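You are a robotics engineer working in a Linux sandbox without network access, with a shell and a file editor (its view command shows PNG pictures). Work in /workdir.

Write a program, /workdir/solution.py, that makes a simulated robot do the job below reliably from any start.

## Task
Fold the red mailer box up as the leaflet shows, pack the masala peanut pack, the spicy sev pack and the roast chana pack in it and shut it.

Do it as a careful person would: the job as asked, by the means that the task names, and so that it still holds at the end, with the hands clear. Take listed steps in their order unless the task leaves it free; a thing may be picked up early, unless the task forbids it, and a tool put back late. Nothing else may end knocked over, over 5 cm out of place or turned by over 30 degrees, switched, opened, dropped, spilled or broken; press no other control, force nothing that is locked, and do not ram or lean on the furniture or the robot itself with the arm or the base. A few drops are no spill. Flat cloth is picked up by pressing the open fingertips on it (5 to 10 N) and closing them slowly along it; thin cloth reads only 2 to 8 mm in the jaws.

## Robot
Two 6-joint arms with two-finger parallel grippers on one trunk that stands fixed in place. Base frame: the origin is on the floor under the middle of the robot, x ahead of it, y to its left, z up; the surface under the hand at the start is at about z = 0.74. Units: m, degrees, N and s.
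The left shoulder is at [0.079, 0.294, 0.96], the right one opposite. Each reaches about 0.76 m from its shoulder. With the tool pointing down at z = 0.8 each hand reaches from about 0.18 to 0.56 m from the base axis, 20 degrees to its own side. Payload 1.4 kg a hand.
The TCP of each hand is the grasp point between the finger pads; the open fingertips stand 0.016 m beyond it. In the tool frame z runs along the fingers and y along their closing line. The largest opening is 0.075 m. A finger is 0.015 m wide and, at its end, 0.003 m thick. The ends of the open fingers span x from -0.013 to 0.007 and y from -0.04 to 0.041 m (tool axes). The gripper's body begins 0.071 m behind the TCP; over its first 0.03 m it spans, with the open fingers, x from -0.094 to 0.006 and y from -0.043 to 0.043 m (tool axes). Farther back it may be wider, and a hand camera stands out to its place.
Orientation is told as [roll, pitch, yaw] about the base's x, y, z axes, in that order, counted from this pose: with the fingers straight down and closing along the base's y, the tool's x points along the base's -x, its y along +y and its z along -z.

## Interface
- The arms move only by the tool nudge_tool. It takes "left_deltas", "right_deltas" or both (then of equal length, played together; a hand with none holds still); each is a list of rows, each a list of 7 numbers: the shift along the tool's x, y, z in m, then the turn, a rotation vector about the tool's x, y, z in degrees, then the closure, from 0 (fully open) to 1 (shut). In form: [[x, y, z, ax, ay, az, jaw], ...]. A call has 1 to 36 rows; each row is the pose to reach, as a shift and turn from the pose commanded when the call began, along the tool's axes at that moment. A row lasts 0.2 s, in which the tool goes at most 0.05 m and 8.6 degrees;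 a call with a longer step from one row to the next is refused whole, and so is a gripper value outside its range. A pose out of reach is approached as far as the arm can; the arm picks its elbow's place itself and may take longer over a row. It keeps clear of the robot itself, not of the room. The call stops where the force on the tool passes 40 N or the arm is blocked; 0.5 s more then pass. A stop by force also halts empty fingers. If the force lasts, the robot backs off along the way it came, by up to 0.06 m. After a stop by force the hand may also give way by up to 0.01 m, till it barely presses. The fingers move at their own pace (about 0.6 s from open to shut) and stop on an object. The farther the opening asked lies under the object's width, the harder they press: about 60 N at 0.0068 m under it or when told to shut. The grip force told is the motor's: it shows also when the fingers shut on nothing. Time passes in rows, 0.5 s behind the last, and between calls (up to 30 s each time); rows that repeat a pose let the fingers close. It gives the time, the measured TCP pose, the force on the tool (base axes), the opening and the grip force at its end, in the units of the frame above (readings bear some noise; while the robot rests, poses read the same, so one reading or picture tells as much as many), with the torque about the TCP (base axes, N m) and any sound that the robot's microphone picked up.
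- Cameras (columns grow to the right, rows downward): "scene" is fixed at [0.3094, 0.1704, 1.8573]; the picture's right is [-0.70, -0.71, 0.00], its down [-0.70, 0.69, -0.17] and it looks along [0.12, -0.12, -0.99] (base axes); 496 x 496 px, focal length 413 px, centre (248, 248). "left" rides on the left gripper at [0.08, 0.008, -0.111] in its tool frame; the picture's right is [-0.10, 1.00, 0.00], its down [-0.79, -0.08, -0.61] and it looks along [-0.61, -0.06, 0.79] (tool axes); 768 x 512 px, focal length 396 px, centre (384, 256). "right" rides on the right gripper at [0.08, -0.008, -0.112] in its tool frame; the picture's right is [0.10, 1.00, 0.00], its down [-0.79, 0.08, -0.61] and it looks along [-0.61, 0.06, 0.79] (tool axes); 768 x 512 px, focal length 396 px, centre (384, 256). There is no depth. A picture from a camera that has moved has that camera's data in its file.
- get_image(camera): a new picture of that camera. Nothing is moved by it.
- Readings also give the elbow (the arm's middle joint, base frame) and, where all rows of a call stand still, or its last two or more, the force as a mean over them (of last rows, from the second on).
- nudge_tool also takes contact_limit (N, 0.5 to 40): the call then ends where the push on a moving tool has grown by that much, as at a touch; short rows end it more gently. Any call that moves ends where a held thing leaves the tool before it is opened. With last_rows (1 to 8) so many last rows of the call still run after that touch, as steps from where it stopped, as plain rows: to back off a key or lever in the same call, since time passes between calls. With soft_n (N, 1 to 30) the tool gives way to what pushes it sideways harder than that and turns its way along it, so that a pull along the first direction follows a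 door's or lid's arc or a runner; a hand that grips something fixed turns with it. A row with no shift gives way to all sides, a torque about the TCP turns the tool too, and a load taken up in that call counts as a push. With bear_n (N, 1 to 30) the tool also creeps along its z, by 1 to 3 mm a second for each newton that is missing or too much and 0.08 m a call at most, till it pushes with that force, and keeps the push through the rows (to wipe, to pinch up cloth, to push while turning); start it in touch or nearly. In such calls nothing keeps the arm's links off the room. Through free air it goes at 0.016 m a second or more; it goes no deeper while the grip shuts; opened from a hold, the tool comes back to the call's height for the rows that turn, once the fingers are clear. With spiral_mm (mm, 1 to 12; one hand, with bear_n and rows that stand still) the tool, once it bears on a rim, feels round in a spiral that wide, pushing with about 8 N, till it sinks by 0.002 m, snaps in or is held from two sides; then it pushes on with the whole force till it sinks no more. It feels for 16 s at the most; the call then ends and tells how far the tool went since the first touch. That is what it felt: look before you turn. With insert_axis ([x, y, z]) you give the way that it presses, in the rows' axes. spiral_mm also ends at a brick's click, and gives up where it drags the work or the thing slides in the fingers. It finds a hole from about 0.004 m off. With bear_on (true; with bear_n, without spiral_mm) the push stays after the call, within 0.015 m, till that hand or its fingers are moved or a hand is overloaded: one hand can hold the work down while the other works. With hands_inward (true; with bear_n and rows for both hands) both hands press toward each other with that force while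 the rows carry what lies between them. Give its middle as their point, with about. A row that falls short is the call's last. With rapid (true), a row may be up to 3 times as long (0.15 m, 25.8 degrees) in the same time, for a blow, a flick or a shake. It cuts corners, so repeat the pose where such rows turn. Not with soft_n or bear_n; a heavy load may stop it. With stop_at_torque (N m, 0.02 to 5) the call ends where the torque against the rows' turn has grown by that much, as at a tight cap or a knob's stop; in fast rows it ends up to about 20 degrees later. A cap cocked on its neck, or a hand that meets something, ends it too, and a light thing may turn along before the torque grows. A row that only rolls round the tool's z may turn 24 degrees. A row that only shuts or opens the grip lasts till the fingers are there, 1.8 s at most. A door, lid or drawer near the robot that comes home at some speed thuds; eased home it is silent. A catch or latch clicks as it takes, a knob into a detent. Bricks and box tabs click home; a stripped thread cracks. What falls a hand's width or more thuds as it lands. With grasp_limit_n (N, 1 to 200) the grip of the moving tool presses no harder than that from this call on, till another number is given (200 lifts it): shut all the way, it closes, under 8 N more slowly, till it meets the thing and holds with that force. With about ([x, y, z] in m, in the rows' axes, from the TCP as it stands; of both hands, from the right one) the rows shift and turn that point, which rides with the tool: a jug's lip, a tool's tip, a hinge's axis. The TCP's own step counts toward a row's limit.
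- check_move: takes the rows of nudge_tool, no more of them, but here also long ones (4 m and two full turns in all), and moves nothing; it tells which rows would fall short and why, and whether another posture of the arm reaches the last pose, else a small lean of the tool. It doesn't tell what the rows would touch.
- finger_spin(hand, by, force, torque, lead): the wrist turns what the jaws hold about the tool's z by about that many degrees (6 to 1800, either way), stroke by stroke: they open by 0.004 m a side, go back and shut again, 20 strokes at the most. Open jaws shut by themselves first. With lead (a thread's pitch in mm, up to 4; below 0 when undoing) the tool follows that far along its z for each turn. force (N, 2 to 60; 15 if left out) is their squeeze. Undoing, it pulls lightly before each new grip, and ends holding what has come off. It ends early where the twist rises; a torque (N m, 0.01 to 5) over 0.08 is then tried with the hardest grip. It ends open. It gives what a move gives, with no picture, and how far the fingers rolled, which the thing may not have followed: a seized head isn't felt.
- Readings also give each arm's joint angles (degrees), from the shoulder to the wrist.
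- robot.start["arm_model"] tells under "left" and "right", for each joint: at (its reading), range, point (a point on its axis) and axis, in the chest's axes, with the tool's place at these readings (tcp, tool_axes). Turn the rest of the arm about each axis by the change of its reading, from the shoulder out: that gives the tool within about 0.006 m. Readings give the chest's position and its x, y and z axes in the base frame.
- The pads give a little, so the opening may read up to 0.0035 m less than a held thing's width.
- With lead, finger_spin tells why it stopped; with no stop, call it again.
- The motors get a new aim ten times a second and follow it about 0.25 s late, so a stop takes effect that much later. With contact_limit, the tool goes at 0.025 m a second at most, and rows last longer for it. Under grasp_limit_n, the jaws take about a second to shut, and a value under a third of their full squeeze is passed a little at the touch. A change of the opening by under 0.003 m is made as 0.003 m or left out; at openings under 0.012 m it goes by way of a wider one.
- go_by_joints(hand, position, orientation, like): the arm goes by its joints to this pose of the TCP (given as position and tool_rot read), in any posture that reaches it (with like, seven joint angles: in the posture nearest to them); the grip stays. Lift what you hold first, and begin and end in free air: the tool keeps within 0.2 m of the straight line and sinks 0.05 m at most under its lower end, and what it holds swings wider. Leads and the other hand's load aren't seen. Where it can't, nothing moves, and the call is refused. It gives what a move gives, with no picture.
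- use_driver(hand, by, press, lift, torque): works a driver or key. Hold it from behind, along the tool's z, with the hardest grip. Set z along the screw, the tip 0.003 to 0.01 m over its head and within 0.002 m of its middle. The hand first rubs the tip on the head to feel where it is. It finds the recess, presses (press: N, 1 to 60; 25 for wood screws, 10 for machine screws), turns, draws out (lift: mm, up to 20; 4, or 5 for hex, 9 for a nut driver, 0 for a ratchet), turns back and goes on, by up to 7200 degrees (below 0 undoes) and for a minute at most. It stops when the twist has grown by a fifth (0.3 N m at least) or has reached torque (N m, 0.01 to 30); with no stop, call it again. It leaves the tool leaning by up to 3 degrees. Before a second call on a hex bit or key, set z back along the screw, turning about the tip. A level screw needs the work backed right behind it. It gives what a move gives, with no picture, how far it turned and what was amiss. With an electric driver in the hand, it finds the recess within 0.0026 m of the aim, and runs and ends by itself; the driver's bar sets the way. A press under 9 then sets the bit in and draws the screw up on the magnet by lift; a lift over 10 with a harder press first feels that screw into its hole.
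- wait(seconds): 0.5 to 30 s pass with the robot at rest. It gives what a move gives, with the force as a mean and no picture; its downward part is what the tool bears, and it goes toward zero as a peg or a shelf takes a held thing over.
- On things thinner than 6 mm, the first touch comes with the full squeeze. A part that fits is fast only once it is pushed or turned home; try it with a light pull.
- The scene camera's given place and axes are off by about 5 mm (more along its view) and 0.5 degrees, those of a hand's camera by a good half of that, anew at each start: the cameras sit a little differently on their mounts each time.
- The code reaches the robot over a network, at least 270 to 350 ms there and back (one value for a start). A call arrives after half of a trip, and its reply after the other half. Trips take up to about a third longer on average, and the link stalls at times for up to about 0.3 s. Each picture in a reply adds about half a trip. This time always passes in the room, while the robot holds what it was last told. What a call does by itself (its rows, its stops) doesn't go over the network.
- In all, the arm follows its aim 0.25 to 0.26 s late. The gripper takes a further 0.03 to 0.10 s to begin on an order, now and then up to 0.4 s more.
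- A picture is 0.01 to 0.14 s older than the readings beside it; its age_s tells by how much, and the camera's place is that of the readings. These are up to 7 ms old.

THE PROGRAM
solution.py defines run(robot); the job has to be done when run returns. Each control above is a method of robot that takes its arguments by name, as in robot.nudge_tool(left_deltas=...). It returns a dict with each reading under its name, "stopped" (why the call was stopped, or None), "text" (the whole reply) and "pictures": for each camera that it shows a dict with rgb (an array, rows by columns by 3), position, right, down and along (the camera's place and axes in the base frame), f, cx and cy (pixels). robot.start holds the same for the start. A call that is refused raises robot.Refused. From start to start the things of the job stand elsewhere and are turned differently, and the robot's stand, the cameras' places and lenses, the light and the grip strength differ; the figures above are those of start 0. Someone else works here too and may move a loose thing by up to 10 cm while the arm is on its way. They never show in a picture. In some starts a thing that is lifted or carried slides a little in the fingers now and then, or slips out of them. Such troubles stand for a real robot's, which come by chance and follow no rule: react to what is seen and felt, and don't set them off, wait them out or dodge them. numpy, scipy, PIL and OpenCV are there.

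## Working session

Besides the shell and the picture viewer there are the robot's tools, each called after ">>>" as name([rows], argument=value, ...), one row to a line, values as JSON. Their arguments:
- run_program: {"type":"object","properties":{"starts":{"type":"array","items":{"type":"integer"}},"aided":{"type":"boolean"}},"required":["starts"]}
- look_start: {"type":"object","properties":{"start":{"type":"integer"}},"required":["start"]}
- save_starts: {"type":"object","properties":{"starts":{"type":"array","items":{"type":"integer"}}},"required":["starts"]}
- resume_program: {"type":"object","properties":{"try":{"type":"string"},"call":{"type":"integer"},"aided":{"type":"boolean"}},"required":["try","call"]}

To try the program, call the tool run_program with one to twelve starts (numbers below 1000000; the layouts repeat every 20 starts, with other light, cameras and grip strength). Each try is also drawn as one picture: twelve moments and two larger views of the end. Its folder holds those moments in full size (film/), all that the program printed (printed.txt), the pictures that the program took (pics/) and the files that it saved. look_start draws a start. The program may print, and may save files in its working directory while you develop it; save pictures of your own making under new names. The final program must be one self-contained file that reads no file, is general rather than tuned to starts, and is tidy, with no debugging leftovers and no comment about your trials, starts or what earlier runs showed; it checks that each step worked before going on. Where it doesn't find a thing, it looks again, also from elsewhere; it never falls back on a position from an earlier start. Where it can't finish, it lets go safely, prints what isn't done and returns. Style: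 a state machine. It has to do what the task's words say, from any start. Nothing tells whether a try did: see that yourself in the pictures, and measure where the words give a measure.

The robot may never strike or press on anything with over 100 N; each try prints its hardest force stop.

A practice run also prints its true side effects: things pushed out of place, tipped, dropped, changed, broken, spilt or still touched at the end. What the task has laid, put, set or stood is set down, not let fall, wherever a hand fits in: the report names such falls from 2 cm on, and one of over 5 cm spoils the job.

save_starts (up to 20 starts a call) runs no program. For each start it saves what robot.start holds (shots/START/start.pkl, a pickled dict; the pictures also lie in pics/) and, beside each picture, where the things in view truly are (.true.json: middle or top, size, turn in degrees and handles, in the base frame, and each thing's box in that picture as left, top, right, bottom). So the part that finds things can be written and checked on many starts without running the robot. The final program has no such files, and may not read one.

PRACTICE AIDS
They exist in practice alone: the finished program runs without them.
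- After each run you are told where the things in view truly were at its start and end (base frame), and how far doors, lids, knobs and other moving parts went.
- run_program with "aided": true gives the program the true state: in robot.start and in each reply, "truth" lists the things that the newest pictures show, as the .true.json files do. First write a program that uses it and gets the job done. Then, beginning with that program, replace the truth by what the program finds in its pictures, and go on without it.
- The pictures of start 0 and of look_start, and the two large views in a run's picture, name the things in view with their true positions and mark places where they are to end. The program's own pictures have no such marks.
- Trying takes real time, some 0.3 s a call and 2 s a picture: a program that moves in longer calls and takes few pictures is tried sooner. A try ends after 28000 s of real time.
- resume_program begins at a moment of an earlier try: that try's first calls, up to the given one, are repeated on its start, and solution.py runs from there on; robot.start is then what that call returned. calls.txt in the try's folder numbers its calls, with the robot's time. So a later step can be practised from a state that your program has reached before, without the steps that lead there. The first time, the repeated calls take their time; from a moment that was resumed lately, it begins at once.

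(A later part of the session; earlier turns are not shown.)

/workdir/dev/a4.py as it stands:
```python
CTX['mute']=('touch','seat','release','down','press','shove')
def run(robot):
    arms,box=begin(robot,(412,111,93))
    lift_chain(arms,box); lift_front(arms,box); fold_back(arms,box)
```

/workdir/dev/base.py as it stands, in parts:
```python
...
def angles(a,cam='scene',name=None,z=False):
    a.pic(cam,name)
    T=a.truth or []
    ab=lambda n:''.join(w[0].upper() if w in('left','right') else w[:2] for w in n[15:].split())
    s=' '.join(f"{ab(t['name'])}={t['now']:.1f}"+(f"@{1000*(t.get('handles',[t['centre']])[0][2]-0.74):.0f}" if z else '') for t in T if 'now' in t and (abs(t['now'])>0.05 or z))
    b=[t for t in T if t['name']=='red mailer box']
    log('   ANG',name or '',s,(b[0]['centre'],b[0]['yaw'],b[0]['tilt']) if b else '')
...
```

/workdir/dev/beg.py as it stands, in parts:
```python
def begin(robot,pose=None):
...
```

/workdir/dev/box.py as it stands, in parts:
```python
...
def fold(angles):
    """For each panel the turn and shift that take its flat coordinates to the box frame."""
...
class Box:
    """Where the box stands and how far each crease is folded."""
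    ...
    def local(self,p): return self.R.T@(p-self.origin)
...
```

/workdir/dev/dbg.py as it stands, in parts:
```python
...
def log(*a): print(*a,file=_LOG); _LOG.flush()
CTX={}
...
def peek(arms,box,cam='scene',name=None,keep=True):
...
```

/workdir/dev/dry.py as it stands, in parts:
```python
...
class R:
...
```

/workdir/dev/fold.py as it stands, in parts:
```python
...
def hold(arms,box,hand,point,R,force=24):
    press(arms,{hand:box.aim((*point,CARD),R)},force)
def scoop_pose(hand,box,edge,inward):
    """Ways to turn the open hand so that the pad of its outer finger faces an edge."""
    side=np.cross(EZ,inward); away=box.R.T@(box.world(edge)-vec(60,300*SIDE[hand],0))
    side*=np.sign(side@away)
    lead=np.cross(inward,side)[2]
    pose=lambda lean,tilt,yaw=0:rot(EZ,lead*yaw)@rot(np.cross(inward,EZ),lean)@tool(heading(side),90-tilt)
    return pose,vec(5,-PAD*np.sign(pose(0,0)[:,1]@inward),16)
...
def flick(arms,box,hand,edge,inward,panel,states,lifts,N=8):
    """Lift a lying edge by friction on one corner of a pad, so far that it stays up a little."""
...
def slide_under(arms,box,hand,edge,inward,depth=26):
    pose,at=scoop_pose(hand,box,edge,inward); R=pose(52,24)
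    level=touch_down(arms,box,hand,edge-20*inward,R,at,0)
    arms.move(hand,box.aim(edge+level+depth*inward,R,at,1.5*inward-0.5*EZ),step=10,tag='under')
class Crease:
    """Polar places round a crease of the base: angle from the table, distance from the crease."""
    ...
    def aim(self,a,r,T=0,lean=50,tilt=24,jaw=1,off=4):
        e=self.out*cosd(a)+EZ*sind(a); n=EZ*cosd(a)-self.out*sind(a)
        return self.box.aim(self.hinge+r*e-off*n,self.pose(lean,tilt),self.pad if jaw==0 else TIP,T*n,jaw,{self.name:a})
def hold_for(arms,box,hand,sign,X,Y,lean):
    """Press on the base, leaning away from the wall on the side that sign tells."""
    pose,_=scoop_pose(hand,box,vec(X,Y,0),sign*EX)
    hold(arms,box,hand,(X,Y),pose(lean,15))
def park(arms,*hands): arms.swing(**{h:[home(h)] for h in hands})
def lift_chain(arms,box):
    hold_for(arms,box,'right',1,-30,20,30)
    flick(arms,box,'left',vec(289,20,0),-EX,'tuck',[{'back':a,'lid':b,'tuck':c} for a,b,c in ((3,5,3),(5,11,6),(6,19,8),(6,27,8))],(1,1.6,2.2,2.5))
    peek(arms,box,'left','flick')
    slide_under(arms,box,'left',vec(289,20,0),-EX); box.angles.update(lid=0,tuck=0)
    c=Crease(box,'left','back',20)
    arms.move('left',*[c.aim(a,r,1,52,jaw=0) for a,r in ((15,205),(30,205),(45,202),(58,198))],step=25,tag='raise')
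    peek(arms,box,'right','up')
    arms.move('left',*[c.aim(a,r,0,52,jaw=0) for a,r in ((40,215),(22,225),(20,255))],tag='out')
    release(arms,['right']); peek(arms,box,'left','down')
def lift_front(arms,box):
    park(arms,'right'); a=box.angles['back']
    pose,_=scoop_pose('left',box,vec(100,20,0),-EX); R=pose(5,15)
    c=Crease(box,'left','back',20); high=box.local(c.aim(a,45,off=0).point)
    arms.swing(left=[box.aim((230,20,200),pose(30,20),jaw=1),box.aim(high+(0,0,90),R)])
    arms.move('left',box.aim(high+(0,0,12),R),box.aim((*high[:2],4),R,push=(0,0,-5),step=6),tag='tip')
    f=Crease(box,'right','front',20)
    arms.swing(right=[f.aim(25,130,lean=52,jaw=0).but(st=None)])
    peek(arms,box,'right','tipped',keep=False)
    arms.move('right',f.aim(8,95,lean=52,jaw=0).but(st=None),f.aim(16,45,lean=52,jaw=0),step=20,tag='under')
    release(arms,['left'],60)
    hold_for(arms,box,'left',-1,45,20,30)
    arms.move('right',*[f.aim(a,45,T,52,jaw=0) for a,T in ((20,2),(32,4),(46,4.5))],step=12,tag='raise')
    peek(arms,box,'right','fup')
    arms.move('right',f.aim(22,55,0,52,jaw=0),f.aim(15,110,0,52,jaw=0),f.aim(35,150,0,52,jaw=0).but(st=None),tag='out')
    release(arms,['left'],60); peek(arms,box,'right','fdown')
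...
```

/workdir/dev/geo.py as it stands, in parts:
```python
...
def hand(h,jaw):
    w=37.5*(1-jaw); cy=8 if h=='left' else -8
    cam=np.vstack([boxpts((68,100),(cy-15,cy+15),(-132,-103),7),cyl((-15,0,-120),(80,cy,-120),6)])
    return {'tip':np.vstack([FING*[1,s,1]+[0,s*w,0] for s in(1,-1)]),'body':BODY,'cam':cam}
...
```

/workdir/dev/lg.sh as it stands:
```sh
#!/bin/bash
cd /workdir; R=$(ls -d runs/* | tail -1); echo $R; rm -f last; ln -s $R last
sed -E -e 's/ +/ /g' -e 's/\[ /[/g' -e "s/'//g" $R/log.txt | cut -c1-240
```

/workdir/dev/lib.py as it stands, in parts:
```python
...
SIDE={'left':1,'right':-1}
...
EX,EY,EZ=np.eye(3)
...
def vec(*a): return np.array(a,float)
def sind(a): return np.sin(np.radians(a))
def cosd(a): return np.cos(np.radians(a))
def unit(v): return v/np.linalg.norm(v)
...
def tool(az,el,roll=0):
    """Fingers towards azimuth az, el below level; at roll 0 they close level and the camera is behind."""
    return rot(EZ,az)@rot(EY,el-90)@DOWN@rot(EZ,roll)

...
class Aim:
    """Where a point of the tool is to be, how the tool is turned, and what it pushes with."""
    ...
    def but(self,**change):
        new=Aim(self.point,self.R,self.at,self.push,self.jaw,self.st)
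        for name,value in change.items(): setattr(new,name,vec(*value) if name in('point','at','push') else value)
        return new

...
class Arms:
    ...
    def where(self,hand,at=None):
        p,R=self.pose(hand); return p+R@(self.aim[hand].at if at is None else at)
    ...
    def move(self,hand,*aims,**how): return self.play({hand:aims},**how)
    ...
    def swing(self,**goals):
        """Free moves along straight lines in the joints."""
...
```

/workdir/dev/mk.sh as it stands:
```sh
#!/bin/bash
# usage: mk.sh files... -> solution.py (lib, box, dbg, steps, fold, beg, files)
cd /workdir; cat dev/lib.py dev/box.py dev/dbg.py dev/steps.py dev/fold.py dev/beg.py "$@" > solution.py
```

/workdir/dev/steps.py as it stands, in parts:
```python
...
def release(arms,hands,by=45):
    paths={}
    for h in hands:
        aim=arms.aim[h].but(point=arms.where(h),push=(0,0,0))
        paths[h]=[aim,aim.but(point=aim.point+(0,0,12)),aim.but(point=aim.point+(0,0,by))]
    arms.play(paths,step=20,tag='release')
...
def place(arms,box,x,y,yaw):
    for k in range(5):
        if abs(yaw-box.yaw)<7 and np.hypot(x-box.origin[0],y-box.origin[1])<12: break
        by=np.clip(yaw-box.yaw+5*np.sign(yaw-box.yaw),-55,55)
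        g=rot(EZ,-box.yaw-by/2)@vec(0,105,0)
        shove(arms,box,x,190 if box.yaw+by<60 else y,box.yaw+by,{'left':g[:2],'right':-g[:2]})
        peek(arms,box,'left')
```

```bash
cd /workdir
python3 - <<'E'
s=open('/workdir/dev/fold.py').read()
s=s[:s.index('def lift_chain')]+'''def raise_lid(arms,c,first,last):
    """With the lower finger deep under the tuck flap, swing the lid and the back wall up, dragging outward."""
    arms.move('left',*[c.aim(a,np.interp(a,(15,50),(172,184)),1.2,55,jaw=0) for a in np.linspace(first,last,int((last-first)/12)+1)],step=25,tag='raise')
def lift_chain(arms,box):
    hold_for(arms,box,'right',1,-30,20,30)
    flick(arms,box,'left',vec(289,20,0),-EX,'tuck',[{'back':a,'lid':b,'tuck':c} for a,b,c in ((3,5,3),(5,11,6),(6,19,8),(6,27,8))],(1,1.6,2.2,2.5))
    peek(arms,box,'left','flick')
    slide_under(arms,box,'left',vec(289,20,0),-EX,58); box.angles.update(lid=0,tuck=0)
    c=Crease(box,'left','back',20)
    raise_lid(arms,c,14,52)
    peek(arms,box,'right','up')
    arms.move('left',*[c.aim(a,r,0,52,jaw=0) for a,r in ((35,195),(20,215),(20,255))],tag='out')
    release(arms,['right']); peek(arms,box,'left','down')
def crush(c,first,top,force):
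    return [c.aim(a,47,np.interp(a,(130,142,top),(4.5,10,force)),np.interp(a,(90,150),(52,30))) for a in np.linspace(first,top,11)]
def fold_front(arms,box):
    park(arms,'right'); a=box.angles['back']
    pose,_=scoop_pose('left',box,vec(100,20,0),-EX); R=pose(5,15)
    c=Crease(box,'left','back',20); high=box.local(c.aim(a,45,off=0).point)
    arms.swing(left=[box.aim((230,20,200),pose(30,20),jaw=1),box.aim(high+(0,0,90),R)])
    arms.move('left',box.aim(high+(0,0,12),R),box.aim((*high[:2],4),R,push=(0,0,-5),step=6),tag='tip')
    f=Crease(box,'right','front',20)
    arms.swing(right=[f.aim(25,130,lean=52,jaw=0).but(st=None)])
    arms.move('right',f.aim(8,95,lean=52,jaw=0).but(st=None),f.aim(16,45,lean=52,jaw=0),step=20,tag='under')
    release(arms,['left'],60)
    hold_for(arms,box,'left',-1,18,20,36)
    arms.move('right',*[f.aim(a,45,T,52,jaw=0) for a,T in ((20,2),(32,4),(46,4.5),(60,4.5),(75,4.5))],step=12,tag='raise')
    peek(arms,box,'right','fup')
    arms.move('right',f.aim(45,50,0,52,jaw=0),f.aim(25,70,0,52,jaw=0),f.aim(15,110,0,52,jaw=0),f.aim(15,115,0,55).but(st=None),f.aim(30,55,0,55),tag='out')
    arms.move('right',*crush(f,45,153,15),step=15,tag='front'); peek(arms,box,'right','fmax')
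    arms.move('right',f.aim(140,47,0,32),f.aim(115,50,0,42),f.aim(85,60,0,50).but(st={'front':88}),f.aim(50,110).but(st=None),step=20,tag='out')
    release(arms,['left'],90); peek(arms,box,'right','frest')
def fold_back(arms,box):
    c=Crease(box,'left','back',20); a=box.angles['back']
    arms.swing(left=[box.aim((230,20,220),c.pose(30,20),jaw=1),c.aim(a,275,jaw=0).but(st=None)],right=[box.aim((-100,20,150),scoop_pose('right',box,vec(0,20,0),EX)[0](20,15),jaw=1)])
    pose,_=scoop_pose('right',box,vec(-15,20,0),EX)
    arms.swing(right=[box.aim((-8,20,110),pose(0,15))])
    hold(arms,box,'right',(-8,20),pose(0,15))
    arms.move('right',arms.aim['right'].but(R=box.R@pose(35,15),st={'front':50}),tag='lean'); peek(arms,box,'right','lean',keep=False)
    arms.move('left',c.aim(a-8,245,0,55,jaw=0).but(st=None),c.aim(a-8,172,0,55,jaw=0).but(st=None),tag='under')
    raise_lid(arms,c,a,112); peek(arms,box,'left','b1')
    arms.move('left',c.aim(85,190,0,52,jaw=0),c.aim(55,200,0,52,jaw=0).but(st={'back':62}),c.aim(42,245,0,52,jaw=0).but(st=None),c.aim(38,245,0,55).but(st=None),c.aim(30,130,0,58).but(st=None),c.aim(45,55,0,58).but(st=None),tag='out')
    peek(arms,box,'left','b2')
    arms.move('left',*crush(c,65,153,15),step=15,tag='back')
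    peek(arms,box,'left','bmax')
    arms.move('left',c.aim(140,47,0,32),c.aim(115,50,0,42),c.aim(85,60,0,50),c.aim(50,110).but(st=None),step=20,tag='out')
    arms.move('right',arms.aim['right'].but(R=box.R@pose(0,15),st={'front':88}),tag='lean')
    release(arms,['right'],100); peek(arms,box,'left','brest'); peek(arms,box,'right','brest')
'''
open('/workdir/dev/fold.py','w').write(s)
E
sed -i 's/lift_front/fold_front/' dev/a4.py; dev/mk.sh dev/a4.py;  python3 dev/dry.py | cut -c1-200
```

```text
0 under l.f70-tuck:0 l.body-tuck:0 l.f19-lid:0
0 raise l.f62-tuck:0
0 out l.f19-tuck:0
0 tip l.f19-back:0 l.f27-lid:5
0 swing l.f19-back:0 l.f27-lid:5
0 under l.f19-back:0 l.f27-lid:5
0 release l.f19-back:0 l.f27-lid:5
0 raise r.f19-front:0
0 front r.f19-front:0
0 down r.body-front:7
0 press r.body-front:7
0 lean r.body-front:0
0 under r.body-front:0 l.body-tuck:1
0 raise l.f62-tuck:0 r.body-front:0
0 out r.body-front:0
0 back l.body-lid:0 r.body-front:0 r.wrist-tuck:0 r.body-lid:0 r.body-tuck:0 r.f74-lid:0 GAP(25, 'tip', 'tip')
0 out r.body-front:0 r.body-lid:0 r.body-tuck:0 r.f74-lid:0 r.cam-tuck:1 r.cam-lid:2
0 lean r.wrist-tuck:0 r.wrist-lid:5 r.body-front:7
0 release r.wrist-tuck:0 r.wrist-lid:5 r.body-front:7
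```

>>> resume_program(try="044_start0", call=18, aided=true)

```text
start 0: the program ran to its end; ended at 148 s after 55 calls; force stops 0; side effects: none; picture: runs/050_start0/film.png
truly, at the start (base frame, m): red mailer box middle [0.424, 0.196, 0.741], turned -102.0 degrees; masala peanut pack middle [0.352, -0.226, 0.757], turned -77.0 degrees; red mailer box inside top [0.427, 0.195, 0.743], turned -102.0 degrees; spicy sev pack middle [0.426, -0.205, 0.757], turned -74.0 degrees; roast chana pack middle [0.499, -0.184, 0.757], turned -71.0 degrees; red mailer box front wall middle [0.337, 0.214, 0.741], turned to 0.0 degrees (shut 90.0, open 0.0); red mailer box right front ear middle [0.314, 0.101, 0.741], turned to -0.0 degrees (shut 90.0, open 0.0); red mailer box right outer wall middle [0.398, 0.072, 0.741], turned to -0.0 degrees (shut 90.0, open 0.0); red mailer box left front ear middle [0.361, 0.326, 0.741], turned to -0.0 degrees (shut 90.0, open 0.0); red mailer box right wall top middle [0.391, 0.037, 0.741], turned to 0.0 degrees (shut 90.0, open 0.0); red mailer box back wall middle [0.511, 0.178, 0.741], turned to -0.0 degrees (shut 90.0, open 0.0); red mailer box left outer wall middle [0.449, 0.319, 0.741], turned to -0.0 degrees (shut 90.0, open 0.0); red mailer box right back ear middle [0.486, 0.065, 0.741], turned to 0.0 degrees (shut 90.0, open 0.0); red mailer box right inner wall middle [0.384, 0.003, 0.741], turned to 0.0 degrees (shut 90.0, open 0.0); red mailer box left wall top middle [0.456, 0.354, 0.741], turned to 0.0 degrees (shut 90.0, open 0.0); red mailer box left back ear middle [0.533, 0.291, 0.741], turned to 0.0 degrees (shut 90.0, open 0.0)
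truly, at the end (base frame, m): red mailer box middle [0.413, 0.117, 0.741], turned 4.0 degrees; masala peanut pack middle [0.352, -0.226, 0.757], turned -77.0 degrees; red mailer box inside top [0.413, 0.121, 0.743], turned 4.0 degrees; spicy sev pack middle [0.426, -0.205, 0.757], turned -74.0 degrees; roast chana pack middle [0.499, -0.184, 0.757], turned -71.0 degrees; red mailer box lid middle [0.405, 0.229, 0.847], turned to -13.1 degrees (shut 90.0, open 0.0); red mailer box left lid wing middle [0.299, 0.221, 0.847], turned to 0.0 degrees (shut 90.0, open 0.0); red mailer box tuck flap middle [0.402, 0.277, 0.915], turned to -1.3 degrees (shut 90.0, open 0.0); red mailer box back wall middle [0.408, 0.185, 0.772], turned to 68.1 degrees (shut 90.0, open 0.0); red mailer box front wall middle [0.42, 0.031, 0.753], turned to 21.6 degrees (shut 90.0, open 0.0); red mailer box left back ear middle [0.294, 0.177, 0.77], turned to -1.1 degrees (shut 90.0, open 0.0); red mailer box right lid wing middle [0.511, 0.237, 0.847], turned to 0.6 degrees (shut 90.0, open 0.0); red mailer box left outer wall middle [0.288, 0.108, 0.742], turned to 0.0 degrees (shut 90.0, open 0.0); red mailer box left front ear middle [0.305, 0.023, 0.753], turned to 0.1 degrees (shut 90.0, open 0.0); red mailer box right back ear middle [0.523, 0.194, 0.77], turned to -1.1 degrees (shut 90.0, open 0.0); red mailer box left wall top middle [0.252, 0.105, 0.742], turned to 0.0 degrees (shut 90.0, open 0.0)
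truly, parts that move: red mailer box front wall turns from 90 (shut) to 0 (open) degrees: 0 at the start, 0 to 47.4 on the way, 21.6 at the end; red mailer box right front ear turns from 90 (shut) to 0 (open) degrees: -0 at the start, -0 to 0.1 on the way, 0.1 at the end; red mailer box right outer wall turns from 90 (shut) to 0 (open) degrees: -0 at the start, -0 to 0.8 on the way, -0 at the end; red mailer box left front ear turns from 90 (shut) to 0 (open) degrees: -0 at the start, -0 to 0.1 on the way, 0.1 at the end; red mailer box right wall top turns from 90 (shut) to 0 (open) degrees: 0 at the start, 0 to 0 on the way, 0 at the end; red mailer box back wall turns from 90 (shut) to 0 (open) degrees: -0 at the start, -0 to 141.1 on the way, 68.1 at the end; red mailer box left outer wall turns from 90 (shut) to 0 (open) degrees: -0 at the start, -0 to 1.4 on the way, 0 at the end; red mailer box right back ear turns from 90 (shut) to 0 (open) degrees: 0 at the start, -12.6 to 0.2 on the way, -1.1 at the end
```

```bash
cd /workdir; dev/lg.sh
```

```text
runs/050_start0
settle left [0. 0.4 -0.1] 37.5
settle right [-0.3 0.3 0. ] 38.5
t55 flick l at[261.7 20.4 104.6] e[2.9 0.7 -3.4] F[-8.2 1. -0.7] w75.0
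t57 away l at[328.3 20.4 73.8] e[-0.7 0.4 0.6] F[-0.1 0.4 0.5] w75.0
 SEE flick {lid: 4.1} ([0.413, 0.113, 0.741], 93.0, 0)
t64 under l at[236. 18.2 0.8] e[5. -1.8 1.1] F[-3.5 -0.6 -2.6] w75.0
t67 raise l at[173.3 19.4 142.3] e[0.4 -0.6 -1.6] F[-0.8 0.3 1. ] w75.0
 SEE up {tuck: 1.6, lid: 19.2, back: 38.4, wingR: 0.6} ([0.413, 0.113, 0.741], 93.0, 0)
t69 out l at[297.1 19.7 86.2] e[-0.2 -0.3 1.4] F[-0. -0.1 -0.2] w75.0
 SEE down {tuck: 1.4, back: 13.8, lid: 7.3} ([0.412, 0.112, 0.742], 93.0, 0)
t80 tip l at[103.8 29.8 4.5] e[3.7 9.8 0.5] F[-0.7 -1.3 -7.8] w0.0
t85 under r at[-101.1 21.3 11.5] e[-0.4 1.3 1.6] F[0.7 -0.3 -0.9] w75.0
t96 raise r at[-83.2 22.7 32.4] e[-11.3 2.7 -11.4] F[6.2 -0. 1.3] w75.0
 SEE fup {front: 47.4, back: 12.8, outerL: 0.6, lid: 6.7, outerR: 0.6} ([0.413, 0.112, 0.741], 93.0, 0)
t99 out r at[-116.6 19.5 24.4] e[-10.6 -0.5 -1. ] F[7.5 -2.5 -4.5] w0.0
t103 front r at[-23. 52.1 4.4] e[-6.7 32.1 -21.8] F[4.5 -1.2 -10.6] w0.0
 SEE fmax {back: 12.8, front: 21.7, lid: 6.7} ([0.413, 0.117, 0.741], 94.0, 0)
t107 out r at[-129.3 19.3 81.1] e[0.9 -0.7 -1.9] F[-1.6 0.9 1.6] w0.0
 SEE frest {front: 21.7, back: 12.7, lid: 6.5} ([0.413, 0.117, 0.743], 94.0, 2)
t124 lean r at[-16.1 24.4 -2.6] e[-8. 4.1 -9.5] F[0.2 0.3 -22.4] w0.0
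 SEE lean {tuck: 1.3, front: 21.6, back: 12.7, lid: 6.5} ([0.413, 0.117, 0.741], 94.0, 0)
t126 under l at[232.6 19.2 10.2] e[4.5 -0.8 -1.2] F[-1.6 -0.4 -1. ] w74.7
t131 raise l at[-8.2 19.9 176.4] e[0.6 -0.1 3. ] F[-2.3 -0.5 -1.9] w74.7
 SEE b1 {tuck: 1.3, back: 98.3, front: 21.6, lid: 18.4} ([0.413, 0.117, 0.741], 94.0, 0)
t135 out l at[98.8 19.9 39.3] e[0.7 -0.1 1.9] F[-1.1 -0.4 -0.9] w0.0
 SEE b2 {back: 47.4, lid: 7.8, front: 21.6, tuck: 1.3, wingR: 0.6} ([0.413, 0.117, 0.741], 94.0, 0)
t139 back l at[25.3 22. 27.9] e[8.9 2. 1.6] F[-13.2 -3.7 -22.3] w0.0
 SEE bmax {back: 141.1, front: 21.6, lid: -33.7, bearL: -12.6, bearR: -12.6, wingR: 0.6} ([0.413, 0.117, 0.741], 94.0, 0)
t143 out l at[129.3 22. 80.2] e[-0.8 2. -2.8] F[1. 0.6 1.1] w0.0
t144 lean r at[-10.8 24.1 2.4] e[-2.6 3.8 -4.4] F[-0.3 0.1 -23. ] w0.0
 SEE brest {lid: -13.1, tuck: -1.3, back: 68.1, front: 21.6, bearL: -1.1, wingR: 0.6, bearR: -1.1} ([0.413, 0.117, 0.741], 94.0, 0)
 SEE brest {lid: -13.1, tuck: -1.3, back: 68.1, front: 21.6, bearL: -1.1, wingR: 0.6, bearR: -1.1} ([0.413, 0.117, 0.741], 94.0, 0)
```

```bash
cd /workdir
python3 - <<'E'
s=open('/workdir/dev/fold.py').read()
s=s.replace('''def hold_for(''','''    def angle(self,arms,hand,off=4):
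        d=self.box.local(arms.where(hand))-self.hinge; u,v=d@self.out,d[2]
        return np.degrees(np.arctan2(v,u)+np.arcsin(off/max(np.hypot(u,v),10)))%360
def drive(arms,hand,c,first,last,aim,T,most=12,tag='drive'):
    """Sweep a panel up to an angle, pushing harder for as long as the finger lags."""
    for k in range(4):
        arms.move(hand,*[aim(a,T) for a in np.linspace(first,last,int(abs(last-first)/12)+2)[1:]],step=18,tag=tag)
        first=c.angle(arms,hand); lag=last-first
        if lag<5 or T>=most: break
        T=min(most,T+0.16*lag)
    return T
def hold_for(''')
i,j=s.index('def crush'),s.index('def fold_front')
s=s[:i]+'''def crush(arms,hand,c,first,T,forces):
    lean=lambda a:np.interp(a,(90,150),(52,30))
    T=drive(arms,hand,c,first,130,lambda a,T:c.aim(a,52,T,lean(a)),T)
    for a,more in zip((143,150,155,158,160),forces):
        arms.move(hand,c.aim(a,52,T+more,lean(a)),step=10,tag='crush'); log('   angle',c.angle(arms,hand)); ang=peek(arms,c.box,hand,keep=False)
        if ang.get(c.name,0)>153: break
    arms.move(hand,c.aim(140,52,0,32),c.aim(115,52,0,42),c.aim(80,60,0,50).but(st={c.name:88}),c.aim(50,110).but(st=None),step=20,tag='out')
'''+s[j:]
i,j=s.index("    arms.move('right',*[f.aim(a,45,T,52"),s.index("    release(arms,['left'],90)")
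s=s[:i]+'''    T=drive(arms,'right',f,16,72,lambda a,T:f.aim(a,48,T*min(1,a/30),52,jaw=0),6)
    peek(arms,box,'right','fup')
    arms.move('right',f.aim(45,50,0,52,jaw=0),f.aim(22,70,0,52,jaw=0),f.aim(12,110,0,52,jaw=0),f.aim(12,115,0,55).but(st=None),f.aim(20,58,0,55),tag='out')
    crush(arms,'right',f,25,T-1,(5,9,12,15,18))
'''+s[j:]
i,j=s.index("    arms.move('left',*crush("),s.index("    arms.move('right',arms.aim['right'].but(R=box.R@pose(0,15)")
s=s[:i]+"    crush(arms,'left',c,50,5.5,(10,16,21,25,28))\n"+s[j:]
s=s.replace("raise_lid(arms,c,a,112)","raise_lid(arms,c,a,118)").replace("c.aim(45,55,0,58)","c.aim(42,58,0,58)")
open('/workdir/dev/fold.py','w').write(s)
E
dev/mk.sh dev/a4.py;  python3 dev/dry.py | grep -E "MARGIN|GAP|CHEST"| cut -c1-200
```

```text
0 crush  GAP(28, 'tip', 'tip')
0 crush  GAP(27, 'tip', 'tip')
0 raise l.f62-tuck:0 r.body-front:0 r.wrist-tuck:0 GAP(22, 'tip', 'wrist')
0 crush r.body-front:0 r.body-lid:0 r.body-tuck:0 r.cam-lid:0 r.cam-tuck:0 r.f74-lid:0 GAP(28, 'tip', 'tip')
0 crush r.body-front:0 r.body-lid:0 r.body-tuck:0 r.cam-wingL:0 r.f74-lid:0 r.cam-lid:8 GAP(23, 'tip', 'tip')
0 crush r.body-front:0 r.body-lid:0 r.body-tuck:0 r.cam-wingL:0 r.f74-lid:0 GAP(20, 'tip', 'tip')
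0 crush r.body-front:0 r.body-lid:0 r.body-tuck:0 r.f74-lid:0 r.cam-wingL:4 r.f27-back:7 GAP(18, 'tip', 'tip')
0 crush r.body-front:0 r.body-lid:0 r.f74-lid:0 r.body-tuck:2 r.f23-back:6 GAP(17, 'tip', 'tip')
```

```bash
cd /workdir; sed -i 's/(-8,20,110)/(-18,0,110)/; s/(-8,20),pose(0,15)/(-18,0),pose(0,15)/; s/pose(35,15),st/pose(32,15),st/; s/raise_lid(arms,c,a,118)/raise_lid(arms,c,a,110)/; s/(-1,18,20,36)/(-1,20,10,36)/; s/,-1,18,20,36)/,-1,20,10,36)/' dev/fold.py; dev/mk.sh dev/a4.py;  python3 dev/dry.py | grep -oE "^0 [a-z]+|(MARGIN|GAP|CHEST).*"| grep -B1 -E "MARGIN|GAP|CHEST"
```

```text
0 crush
GAP(29, 'tip', 'tip')
--
0 crush
GAP(29, 'tip', 'tip')
0 crush
GAP(28, 'tip', 'tip')
```

>>> resume_program(try="044_start0", call=18, aided=true)

```text
start 0: the program ran to its end; ended at 158 s after 65 calls; force stops 0; side effects: none; picture: runs/051_start0/film.png
truly, at the start (base frame, m): red mailer box middle [0.424, 0.196, 0.741], turned -102.0 degrees; masala peanut pack middle [0.352, -0.226, 0.757], turned -77.0 degrees; red mailer box inside top [0.427, 0.195, 0.743], turned -102.0 degrees; spicy sev pack middle [0.426, -0.205, 0.757], turned -74.0 degrees; roast chana pack middle [0.499, -0.184, 0.757], turned -71.0 degrees; red mailer box front wall middle [0.337, 0.214, 0.741], turned to 0.0 degrees (shut 90.0, open 0.0); red mailer box right front ear middle [0.314, 0.101, 0.741], turned to -0.0 degrees (shut 90.0, open 0.0); red mailer box right outer wall middle [0.398, 0.072, 0.741], turned to -0.0 degrees (shut 90.0, open 0.0); red mailer box left front ear middle [0.361, 0.326, 0.741], turned to -0.0 degrees (shut 90.0, open 0.0); red mailer box right wall top middle [0.391, 0.037, 0.741], turned to 0.0 degrees (shut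 90.0, open 0.0); red mailer box back wall middle [0.511, 0.178, 0.741], turned to -0.0 degrees (shut 90.0, open 0.0); red mailer box left outer wall middle [0.449, 0.319, 0.741], turned to -0.0 degrees (shut 90.0, open 0.0); red mailer box right back ear middle [0.486, 0.065, 0.741], turned to 0.0 degrees (shut 90.0, open 0.0); red mailer box right inner wall middle [0.384, 0.003, 0.741], turned to 0.0 degrees (shut 90.0, open 0.0); red mailer box left wall top middle [0.456, 0.354, 0.741], turned to 0.0 degrees (shut 90.0, open 0.0); red mailer box left back ear middle [0.533, 0.291, 0.741], turned to 0.0 degrees (shut 90.0, open 0.0)
truly, at the end (base frame, m): red mailer box middle [0.41, 0.106, 0.742], turned 0.0 degrees; masala peanut pack middle [0.352, -0.226, 0.757], turned -77.0 degrees; red mailer box inside top [0.41, 0.11, 0.743], turned 0.0 degrees; spicy sev pack middle [0.426, -0.205, 0.757], turned -74.0 degrees; roast chana pack middle [0.499, -0.184, 0.757], turned -71.0 degrees; red mailer box lid middle [0.41, 0.199, 0.852], turned to -29.3 degrees (shut 90.0, open 0.0); red mailer box front wall middle [0.411, 0.041, 0.773], turned to 74.3 degrees (shut 90.0, open 0.0); red mailer box tuck flap middle [0.409, 0.246, 0.921], turned to -1.1 degrees (shut 90.0, open 0.0); red mailer box left lid wing middle [0.304, 0.198, 0.852], turned to 0.0 degrees (shut 90.0, open 0.0); red mailer box back wall middle [0.41, 0.165, 0.774], turned to 85.8 degrees (shut 90.0, open 0.0); red mailer box left front ear middle [0.298, 0.031, 0.769], turned to -23.6 degrees (shut 90.0, open 0.0); red mailer box right lid wing middle [0.516, 0.199, 0.852], turned to 0.6 degrees (shut 90.0, open 0.0); red mailer box right front ear middle [0.524, 0.033, 0.769], turned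 to -23.6 degrees (shut 90.0, open 0.0); red mailer box left outer wall middle [0.284, 0.106, 0.742], turned to 0.0 degrees (shut 90.0, open 0.0); red mailer box right back ear middle [0.521, 0.18, 0.771], turned to -33.7 degrees (shut 90.0, open 0.0); red mailer box right outer wall middle [0.536, 0.107, 0.742], turned to 0.0 degrees (shut 90.0, open 0.0)
truly, parts that move: red mailer box front wall turns from 90 (shut) to 0 (open) degrees: 0 at the start, 0 to 154.5 on the way, 74.3 at the end; red mailer box right front ear turns from 90 (shut) to 0 (open) degrees: -0 at the start, -54.1 to 0.1 on the way, -23.6 at the end; red mailer box right outer wall turns from 90 (shut) to 0 (open) degrees: -0 at the start, -0 to 0.8 on the way, 0 at the end; red mailer box left front ear turns from 90 (shut) to 0 (open) degrees: -0 at the start, -54.1 to 0.1 on the way, -23.6 at the end; red mailer box right wall top turns from 90 (shut) to 0 (open) degrees: 0 at the start, 0 to 0.1 on the way, 0.1 at the end; red mailer box back wall turns from 90 (shut) to 0 (open) degrees: -0 at the start, -0 to 156.5 on the way, 85.8 at the end; red mailer box left outer wall turns from 90 (shut) to 0 (open) degrees: -0 at the start, -0 to 1.4 on the way, 0 at the end; red mailer box right back ear turns from 90 (shut) to 0 (open) degrees: 0 at the start, -64.2 to 0.2 on the way, -33.7 at the end
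```

```bash
cd /workdir; dev/lg.sh | tail -n +13
```

```text
t85 under r at[-100.5 21.5 11.2] e[0.2 1.5 1.3] F[0.5 -0.4 -0.6] w75.0
t96 drive r at[-76.2 24.1 39.1] e[-1.2 4.1 -6.6] F[4.2 0.6 3.3] w75.0
 SEE fup {front: 58.8, back: 12.4, outerL: 0.6, outerR: 0.6, lid: 7.1} ([0.412, 0.114, 0.742], 92.0, 0)
t99 out r at[-113.2 21.2 18.3] e[-0.9 1.2 0.9] F[1.6 -0.9 -1.2] w0.0
t102 drive r at[-27.3 26. 40.5] e[-1.3 6. -3.2] F[4. -0.6 -3.5] w0.0
t104 crush r at[-21.5 27.3 34.4] e[-4.2 7.3 -1.4] F[8.2 -1.6 -10.6] w0.0
 angle 141.33166367270874
 SEE {front: 141.5, back: 12.4, fearL: -13.4, fearR: -13.4, lid: 7.1} ([0.412, 0.114, 0.741], 92.0, 0)
t106 crush r at[-18.6 27.9 29.9] e[-5.2 7.9 -0.9] F[9.4 -1.7 -15.4] w0.0
 angle 147.80277771277207
 SEE {front: 146.8, back: 12.4, fearL: -27.9, fearR: -27.9, lid: 7.1} ([0.412, 0.114, 0.741], 92.0, 0)
t108 crush r at[-16.6 28.4 24.9] e[-5.7 8.4 -2. ] F[9.3 -1.5 -18.3] w0.0
 angle 154.27749985208612
 SEE {front: 154.5, back: 12.4, fearL: -54.1, fearR: -54.1, lid: 7.1} ([0.412, 0.114, 0.741], 92.0, 0)
t112 out r at[-129.6 18.6 81.7] e[0.5 -1.4 -1.4] F[-0.7 0.4 0.8] w0.0
 SEE frest {front: 88.2, back: 12.2, fearL: -33.6, fearR: -33.6, lid: 6.6} ([0.411, 0.115, 0.754], 92.0, 12)
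t128 lean r at[-31.7 6.4 -2.6] e[-13.6 5.3 -9.1] F[1.8 -0.1 -23.3] w0.0
 SEE lean {front: 70.2, tuck: 1.3, back: 12.0, fearL: -16.6, fearR: -18.1, lid: 6.6} ([0.41, 0.107, 0.742], 91.0, 0)
t131 under l at[229.6 19.9 8.4] e[1.4 -0.1 -1.6] F[-0.2 0. 0.3] w74.7
t135 raise l at[-3.3 20. 177.5] e[-0.5 -0. 1.9] F[-1.3 -0. -1.3] w74.7
 SEE b1 {tuck: 1.3, front: 70.4, back: 93.6, lid: 19.9, fearL: -16.1, fearR: -16.1} ([0.41, 0.107, 0.742], 90.0, 0)
t139 out l at[103.6 17.7 39.1] e[1.5 -2.3 1.9] F[-0.9 -0.2 -0.6] w0.0
 SEE b2 {front: 70.3, back: 45.4, lid: 8.4, fearL: -15.8, fearR: -15.9, tuck: 1.2, wingR: 0.6} ([0.41, 0.107, 0.741], 90.0, 0)
t142 drive l at[30.2 22.8 42.5] e[4.1 2.8 -1.2] F[-7.1 -1.5 -6.8] w0.0
t144 crush l at[19.7 23.8 34.7] e[2.4 3.8 -1.2] F[-11.5 -1.5 -15.3] w0.0
 angle 142.38710303503987
 SEE {back: 138.2, front: 70.2, lid: -33.1, bearL: -6.5, fearL: -15.5, fearR: -15.6, bearR: -6.5, wingR: 0.6} ([0.41, 0.106, 0.741], 90.0, 0)
t146 crush l at[15.6 25.2 30.3] e[2.3 5.2 -0.5] F[-13.1 -1.6 -22.2] w0.0
 angle 149.1761687349804
 SEE {back: 145.4, front: 70.1, lid: -42.1, bearL: -23.3, fearL: -15.4, fearR: -15.5, bearR: -23.3, wingR: 0.6} ([0.41, 0.106, 0.741], 90.0, 0)
t148 crush l at[13.5 27. 24.5] e[2.6 7. -2.5] F[-12.9 -1.2 -26.4] w0.0
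 angle 156.3339039270045
 SEE {back: 154.4, front: 70.0, lid: -50.5, bearL: -53.3, fearL: -15.3, bearR: -53.3, wingR: 0.6, fearR: -15.4} ([0.41, 0.106, 0.741], 90.0, 0)
t152 out l at[129. 22.5 79.6] e[-1.2 2.5 -3.4] F[1.4 1.1 1.6] w0.0
t154 lean r at[-18.9 4. 2.5] e[-8.8 4.6 -3.9] F[0.3 -0. -23.8] w0.0
 SEE brest {lid: -29.3, front: 74.3, tuck: -1.1, back: 85.8, bearL: -33.7, fearL: -23.6, wingR: 0.6, fearR: -23.6, bearR: -33.7} ([0.41, 0.106, 0.742], 90.0, 0)
 SEE brest {lid: -29.3, front: 74.3, tuck: -1.1, back: 85.8, bearL: -33.7, fearL: -23.6, wingR: 0.6, fearR: -23.6, bearR: -33.7} ([0.41, 0.106, 0.742], 90.0, 0)
```

```bash
cd /workdir
tail -2 runs/051_start0/calls.txt
cat > dev/side.py <<'E'
def pointing(az,el,camera):
    """Fingers towards az and el below level, with the camera as nearly on the given side as can be."""
    z=tool(az,el)[:,2]; x=unit(camera-z*(camera@z)); return np.c_[x,np.cross(z,x),z]
def carry(arms,box,hand,grip,R,goal,lift=0):
    start=vec(*box.origin[:2],box.yaw); aims=[]
    for k in np.linspace(0,1,7)[1:]:
        b=Box(*(start+(vec(*goal)-start)*k)); aims.append(b.aim(grip+lift*EZ,R,st={'pose':(*b.origin[:2],b.yaw)}))
    arms.move(hand,*aims,step=25,bend=6,tag='carry'); box.place(*goal)
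def turn_box(arms,box,goal):
    park(arms,'right'); R=tool(-90,84); grip=vec(-57,25,38)
    arms.swing(left=[box.aim((100,180,260),R),box.aim(grip+(-8,0,120),R,jaw=0.2)])
    arms.move('left',box.aim(grip+(-8,0,45),R),box.aim(grip+(-4,0,0),R),step=20,tag='down')
    arms.move('left',box.aim(grip,R,jaw=1),grasp_limit_n=25,tag='pinch'); peek(arms,box,'left')
    carry(arms,box,'left',grip,R,goal)
    arms.move('left',arms.aim['left'].but(jaw=0.5),tag='open')
    arms.move('left',box.aim(grip+(0,0,90),R),tag='up'); peek(arms,box,'left','turned')
def fold_ear(arms,box,hand,end,top=156):
    s=SIDE[hand]; name=('bear' if end>0 else 'fear')+hand[0].upper(); H=vec(end*56.4,s*89.8,22)
    def aim(b,T=0,r=38,up=0,st=True):
        d=vec(-end*sind(b),s*cosd(b),0); n=vec(-end*cosd(b),-s*sind(b),0)
        if end>0: R=pointing(-s*np.interp(b,(-45,40,155),(100,95,58)),38,-EX)
        else: R=tool(-s*np.interp(b,(-45,40,155),(72,80,95)),46)
        return box.aim(H+r*d-4*n+up*EZ,R,push=T*n,jaw=1,st={name:b} if st else None)
    first=box.angles.get(name,-40)-22
    arms.swing(**{hand:[aim(first,0,110,60,False)]})
    arms.move(hand,aim(first,0,80,5,False),aim(first,st=False),step=25,tag='near')
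    arms.move(hand,*[aim(b,3.2) for b in np.linspace(first+25,top,13)],step=18,tag='ear'); peek(arms,box,hand,name+'max',keep=False)
    arms.move(hand,aim(130),aim(100),aim(75,0,45,st=False).but(st={name:88}),aim(60,0,95,25,False),step=22,tag='out'); peek(arms,box,hand,name)
E
cat > dev/b1.py <<'E'
CTX['mute']=('touch','seat','release','down','press','shove')
def run(robot):
    arms,box=begin(robot,(410,106,90)); box.angles.update(lid=-29,front=74,back=86,bearL=-34,bearR=-34,fearL=-24,fearR=-24)
    turn_box(arms,box,(400,205,0))
    arms.swing(left=[Aim((400,440,880),tool(-60,60))])
    R=tool(90,52)
    arms.swing(right=[box.aim((-5,-140,120),R,jaw=1)])
    hold(arms,box,'right',(-5,-58),R,20)
    fold_ear(arms,box,'left',1); fold_ear(arms,box,'left',-1)
E
sed -i 's#dev/fold.py#dev/fold.py dev/side.py#' dev/mk.sh; dev/mk.sh dev/b1.py;  python3 dev/dry.py | cut -c1-200
```

```text
82 157.3 s get_image
83 157.8 s get_image
0 pinch l.f31-front:4
0 carry l.f31-front:4
0 open l.f27-front:0Traceback (most recent call last):
  File "/workdir/dev/dry.py", line 57, in <module>
    S.run(R())
    ~~~~~^^^^^
  File "/workdir/solution.py", line 417, in run
    fold_ear(arms,box,'left',1); fold_ear(arms,box,'left',-1)
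    ~~~~~~~~^^^^^^^^^^^^^^^^^^^
  File "/workdir/solution.py", line 397, in fold_ear
    arms.swing(**{hand:[aim(first,0,110,60,False)]})
    ~~~~~~~~~~^^^^^^^^^^^^^^^^^^^^^^^^^^^^^^^^^^^^^^
  File "/workdir/solution.py", line 145, in swing
    if q is None: raise Trouble(f'the {hand} hand cannot reach {aim.point.round()}')
                  ^^^^^^^^^^^^^^^^^^^^^^^^^^^^^^^^^^^^^^^^^^^^^^^^^^^^^^^^^^^^^^^^^^
solution.Trouble: the left hand cannot reach [550. 353. 822.]
```

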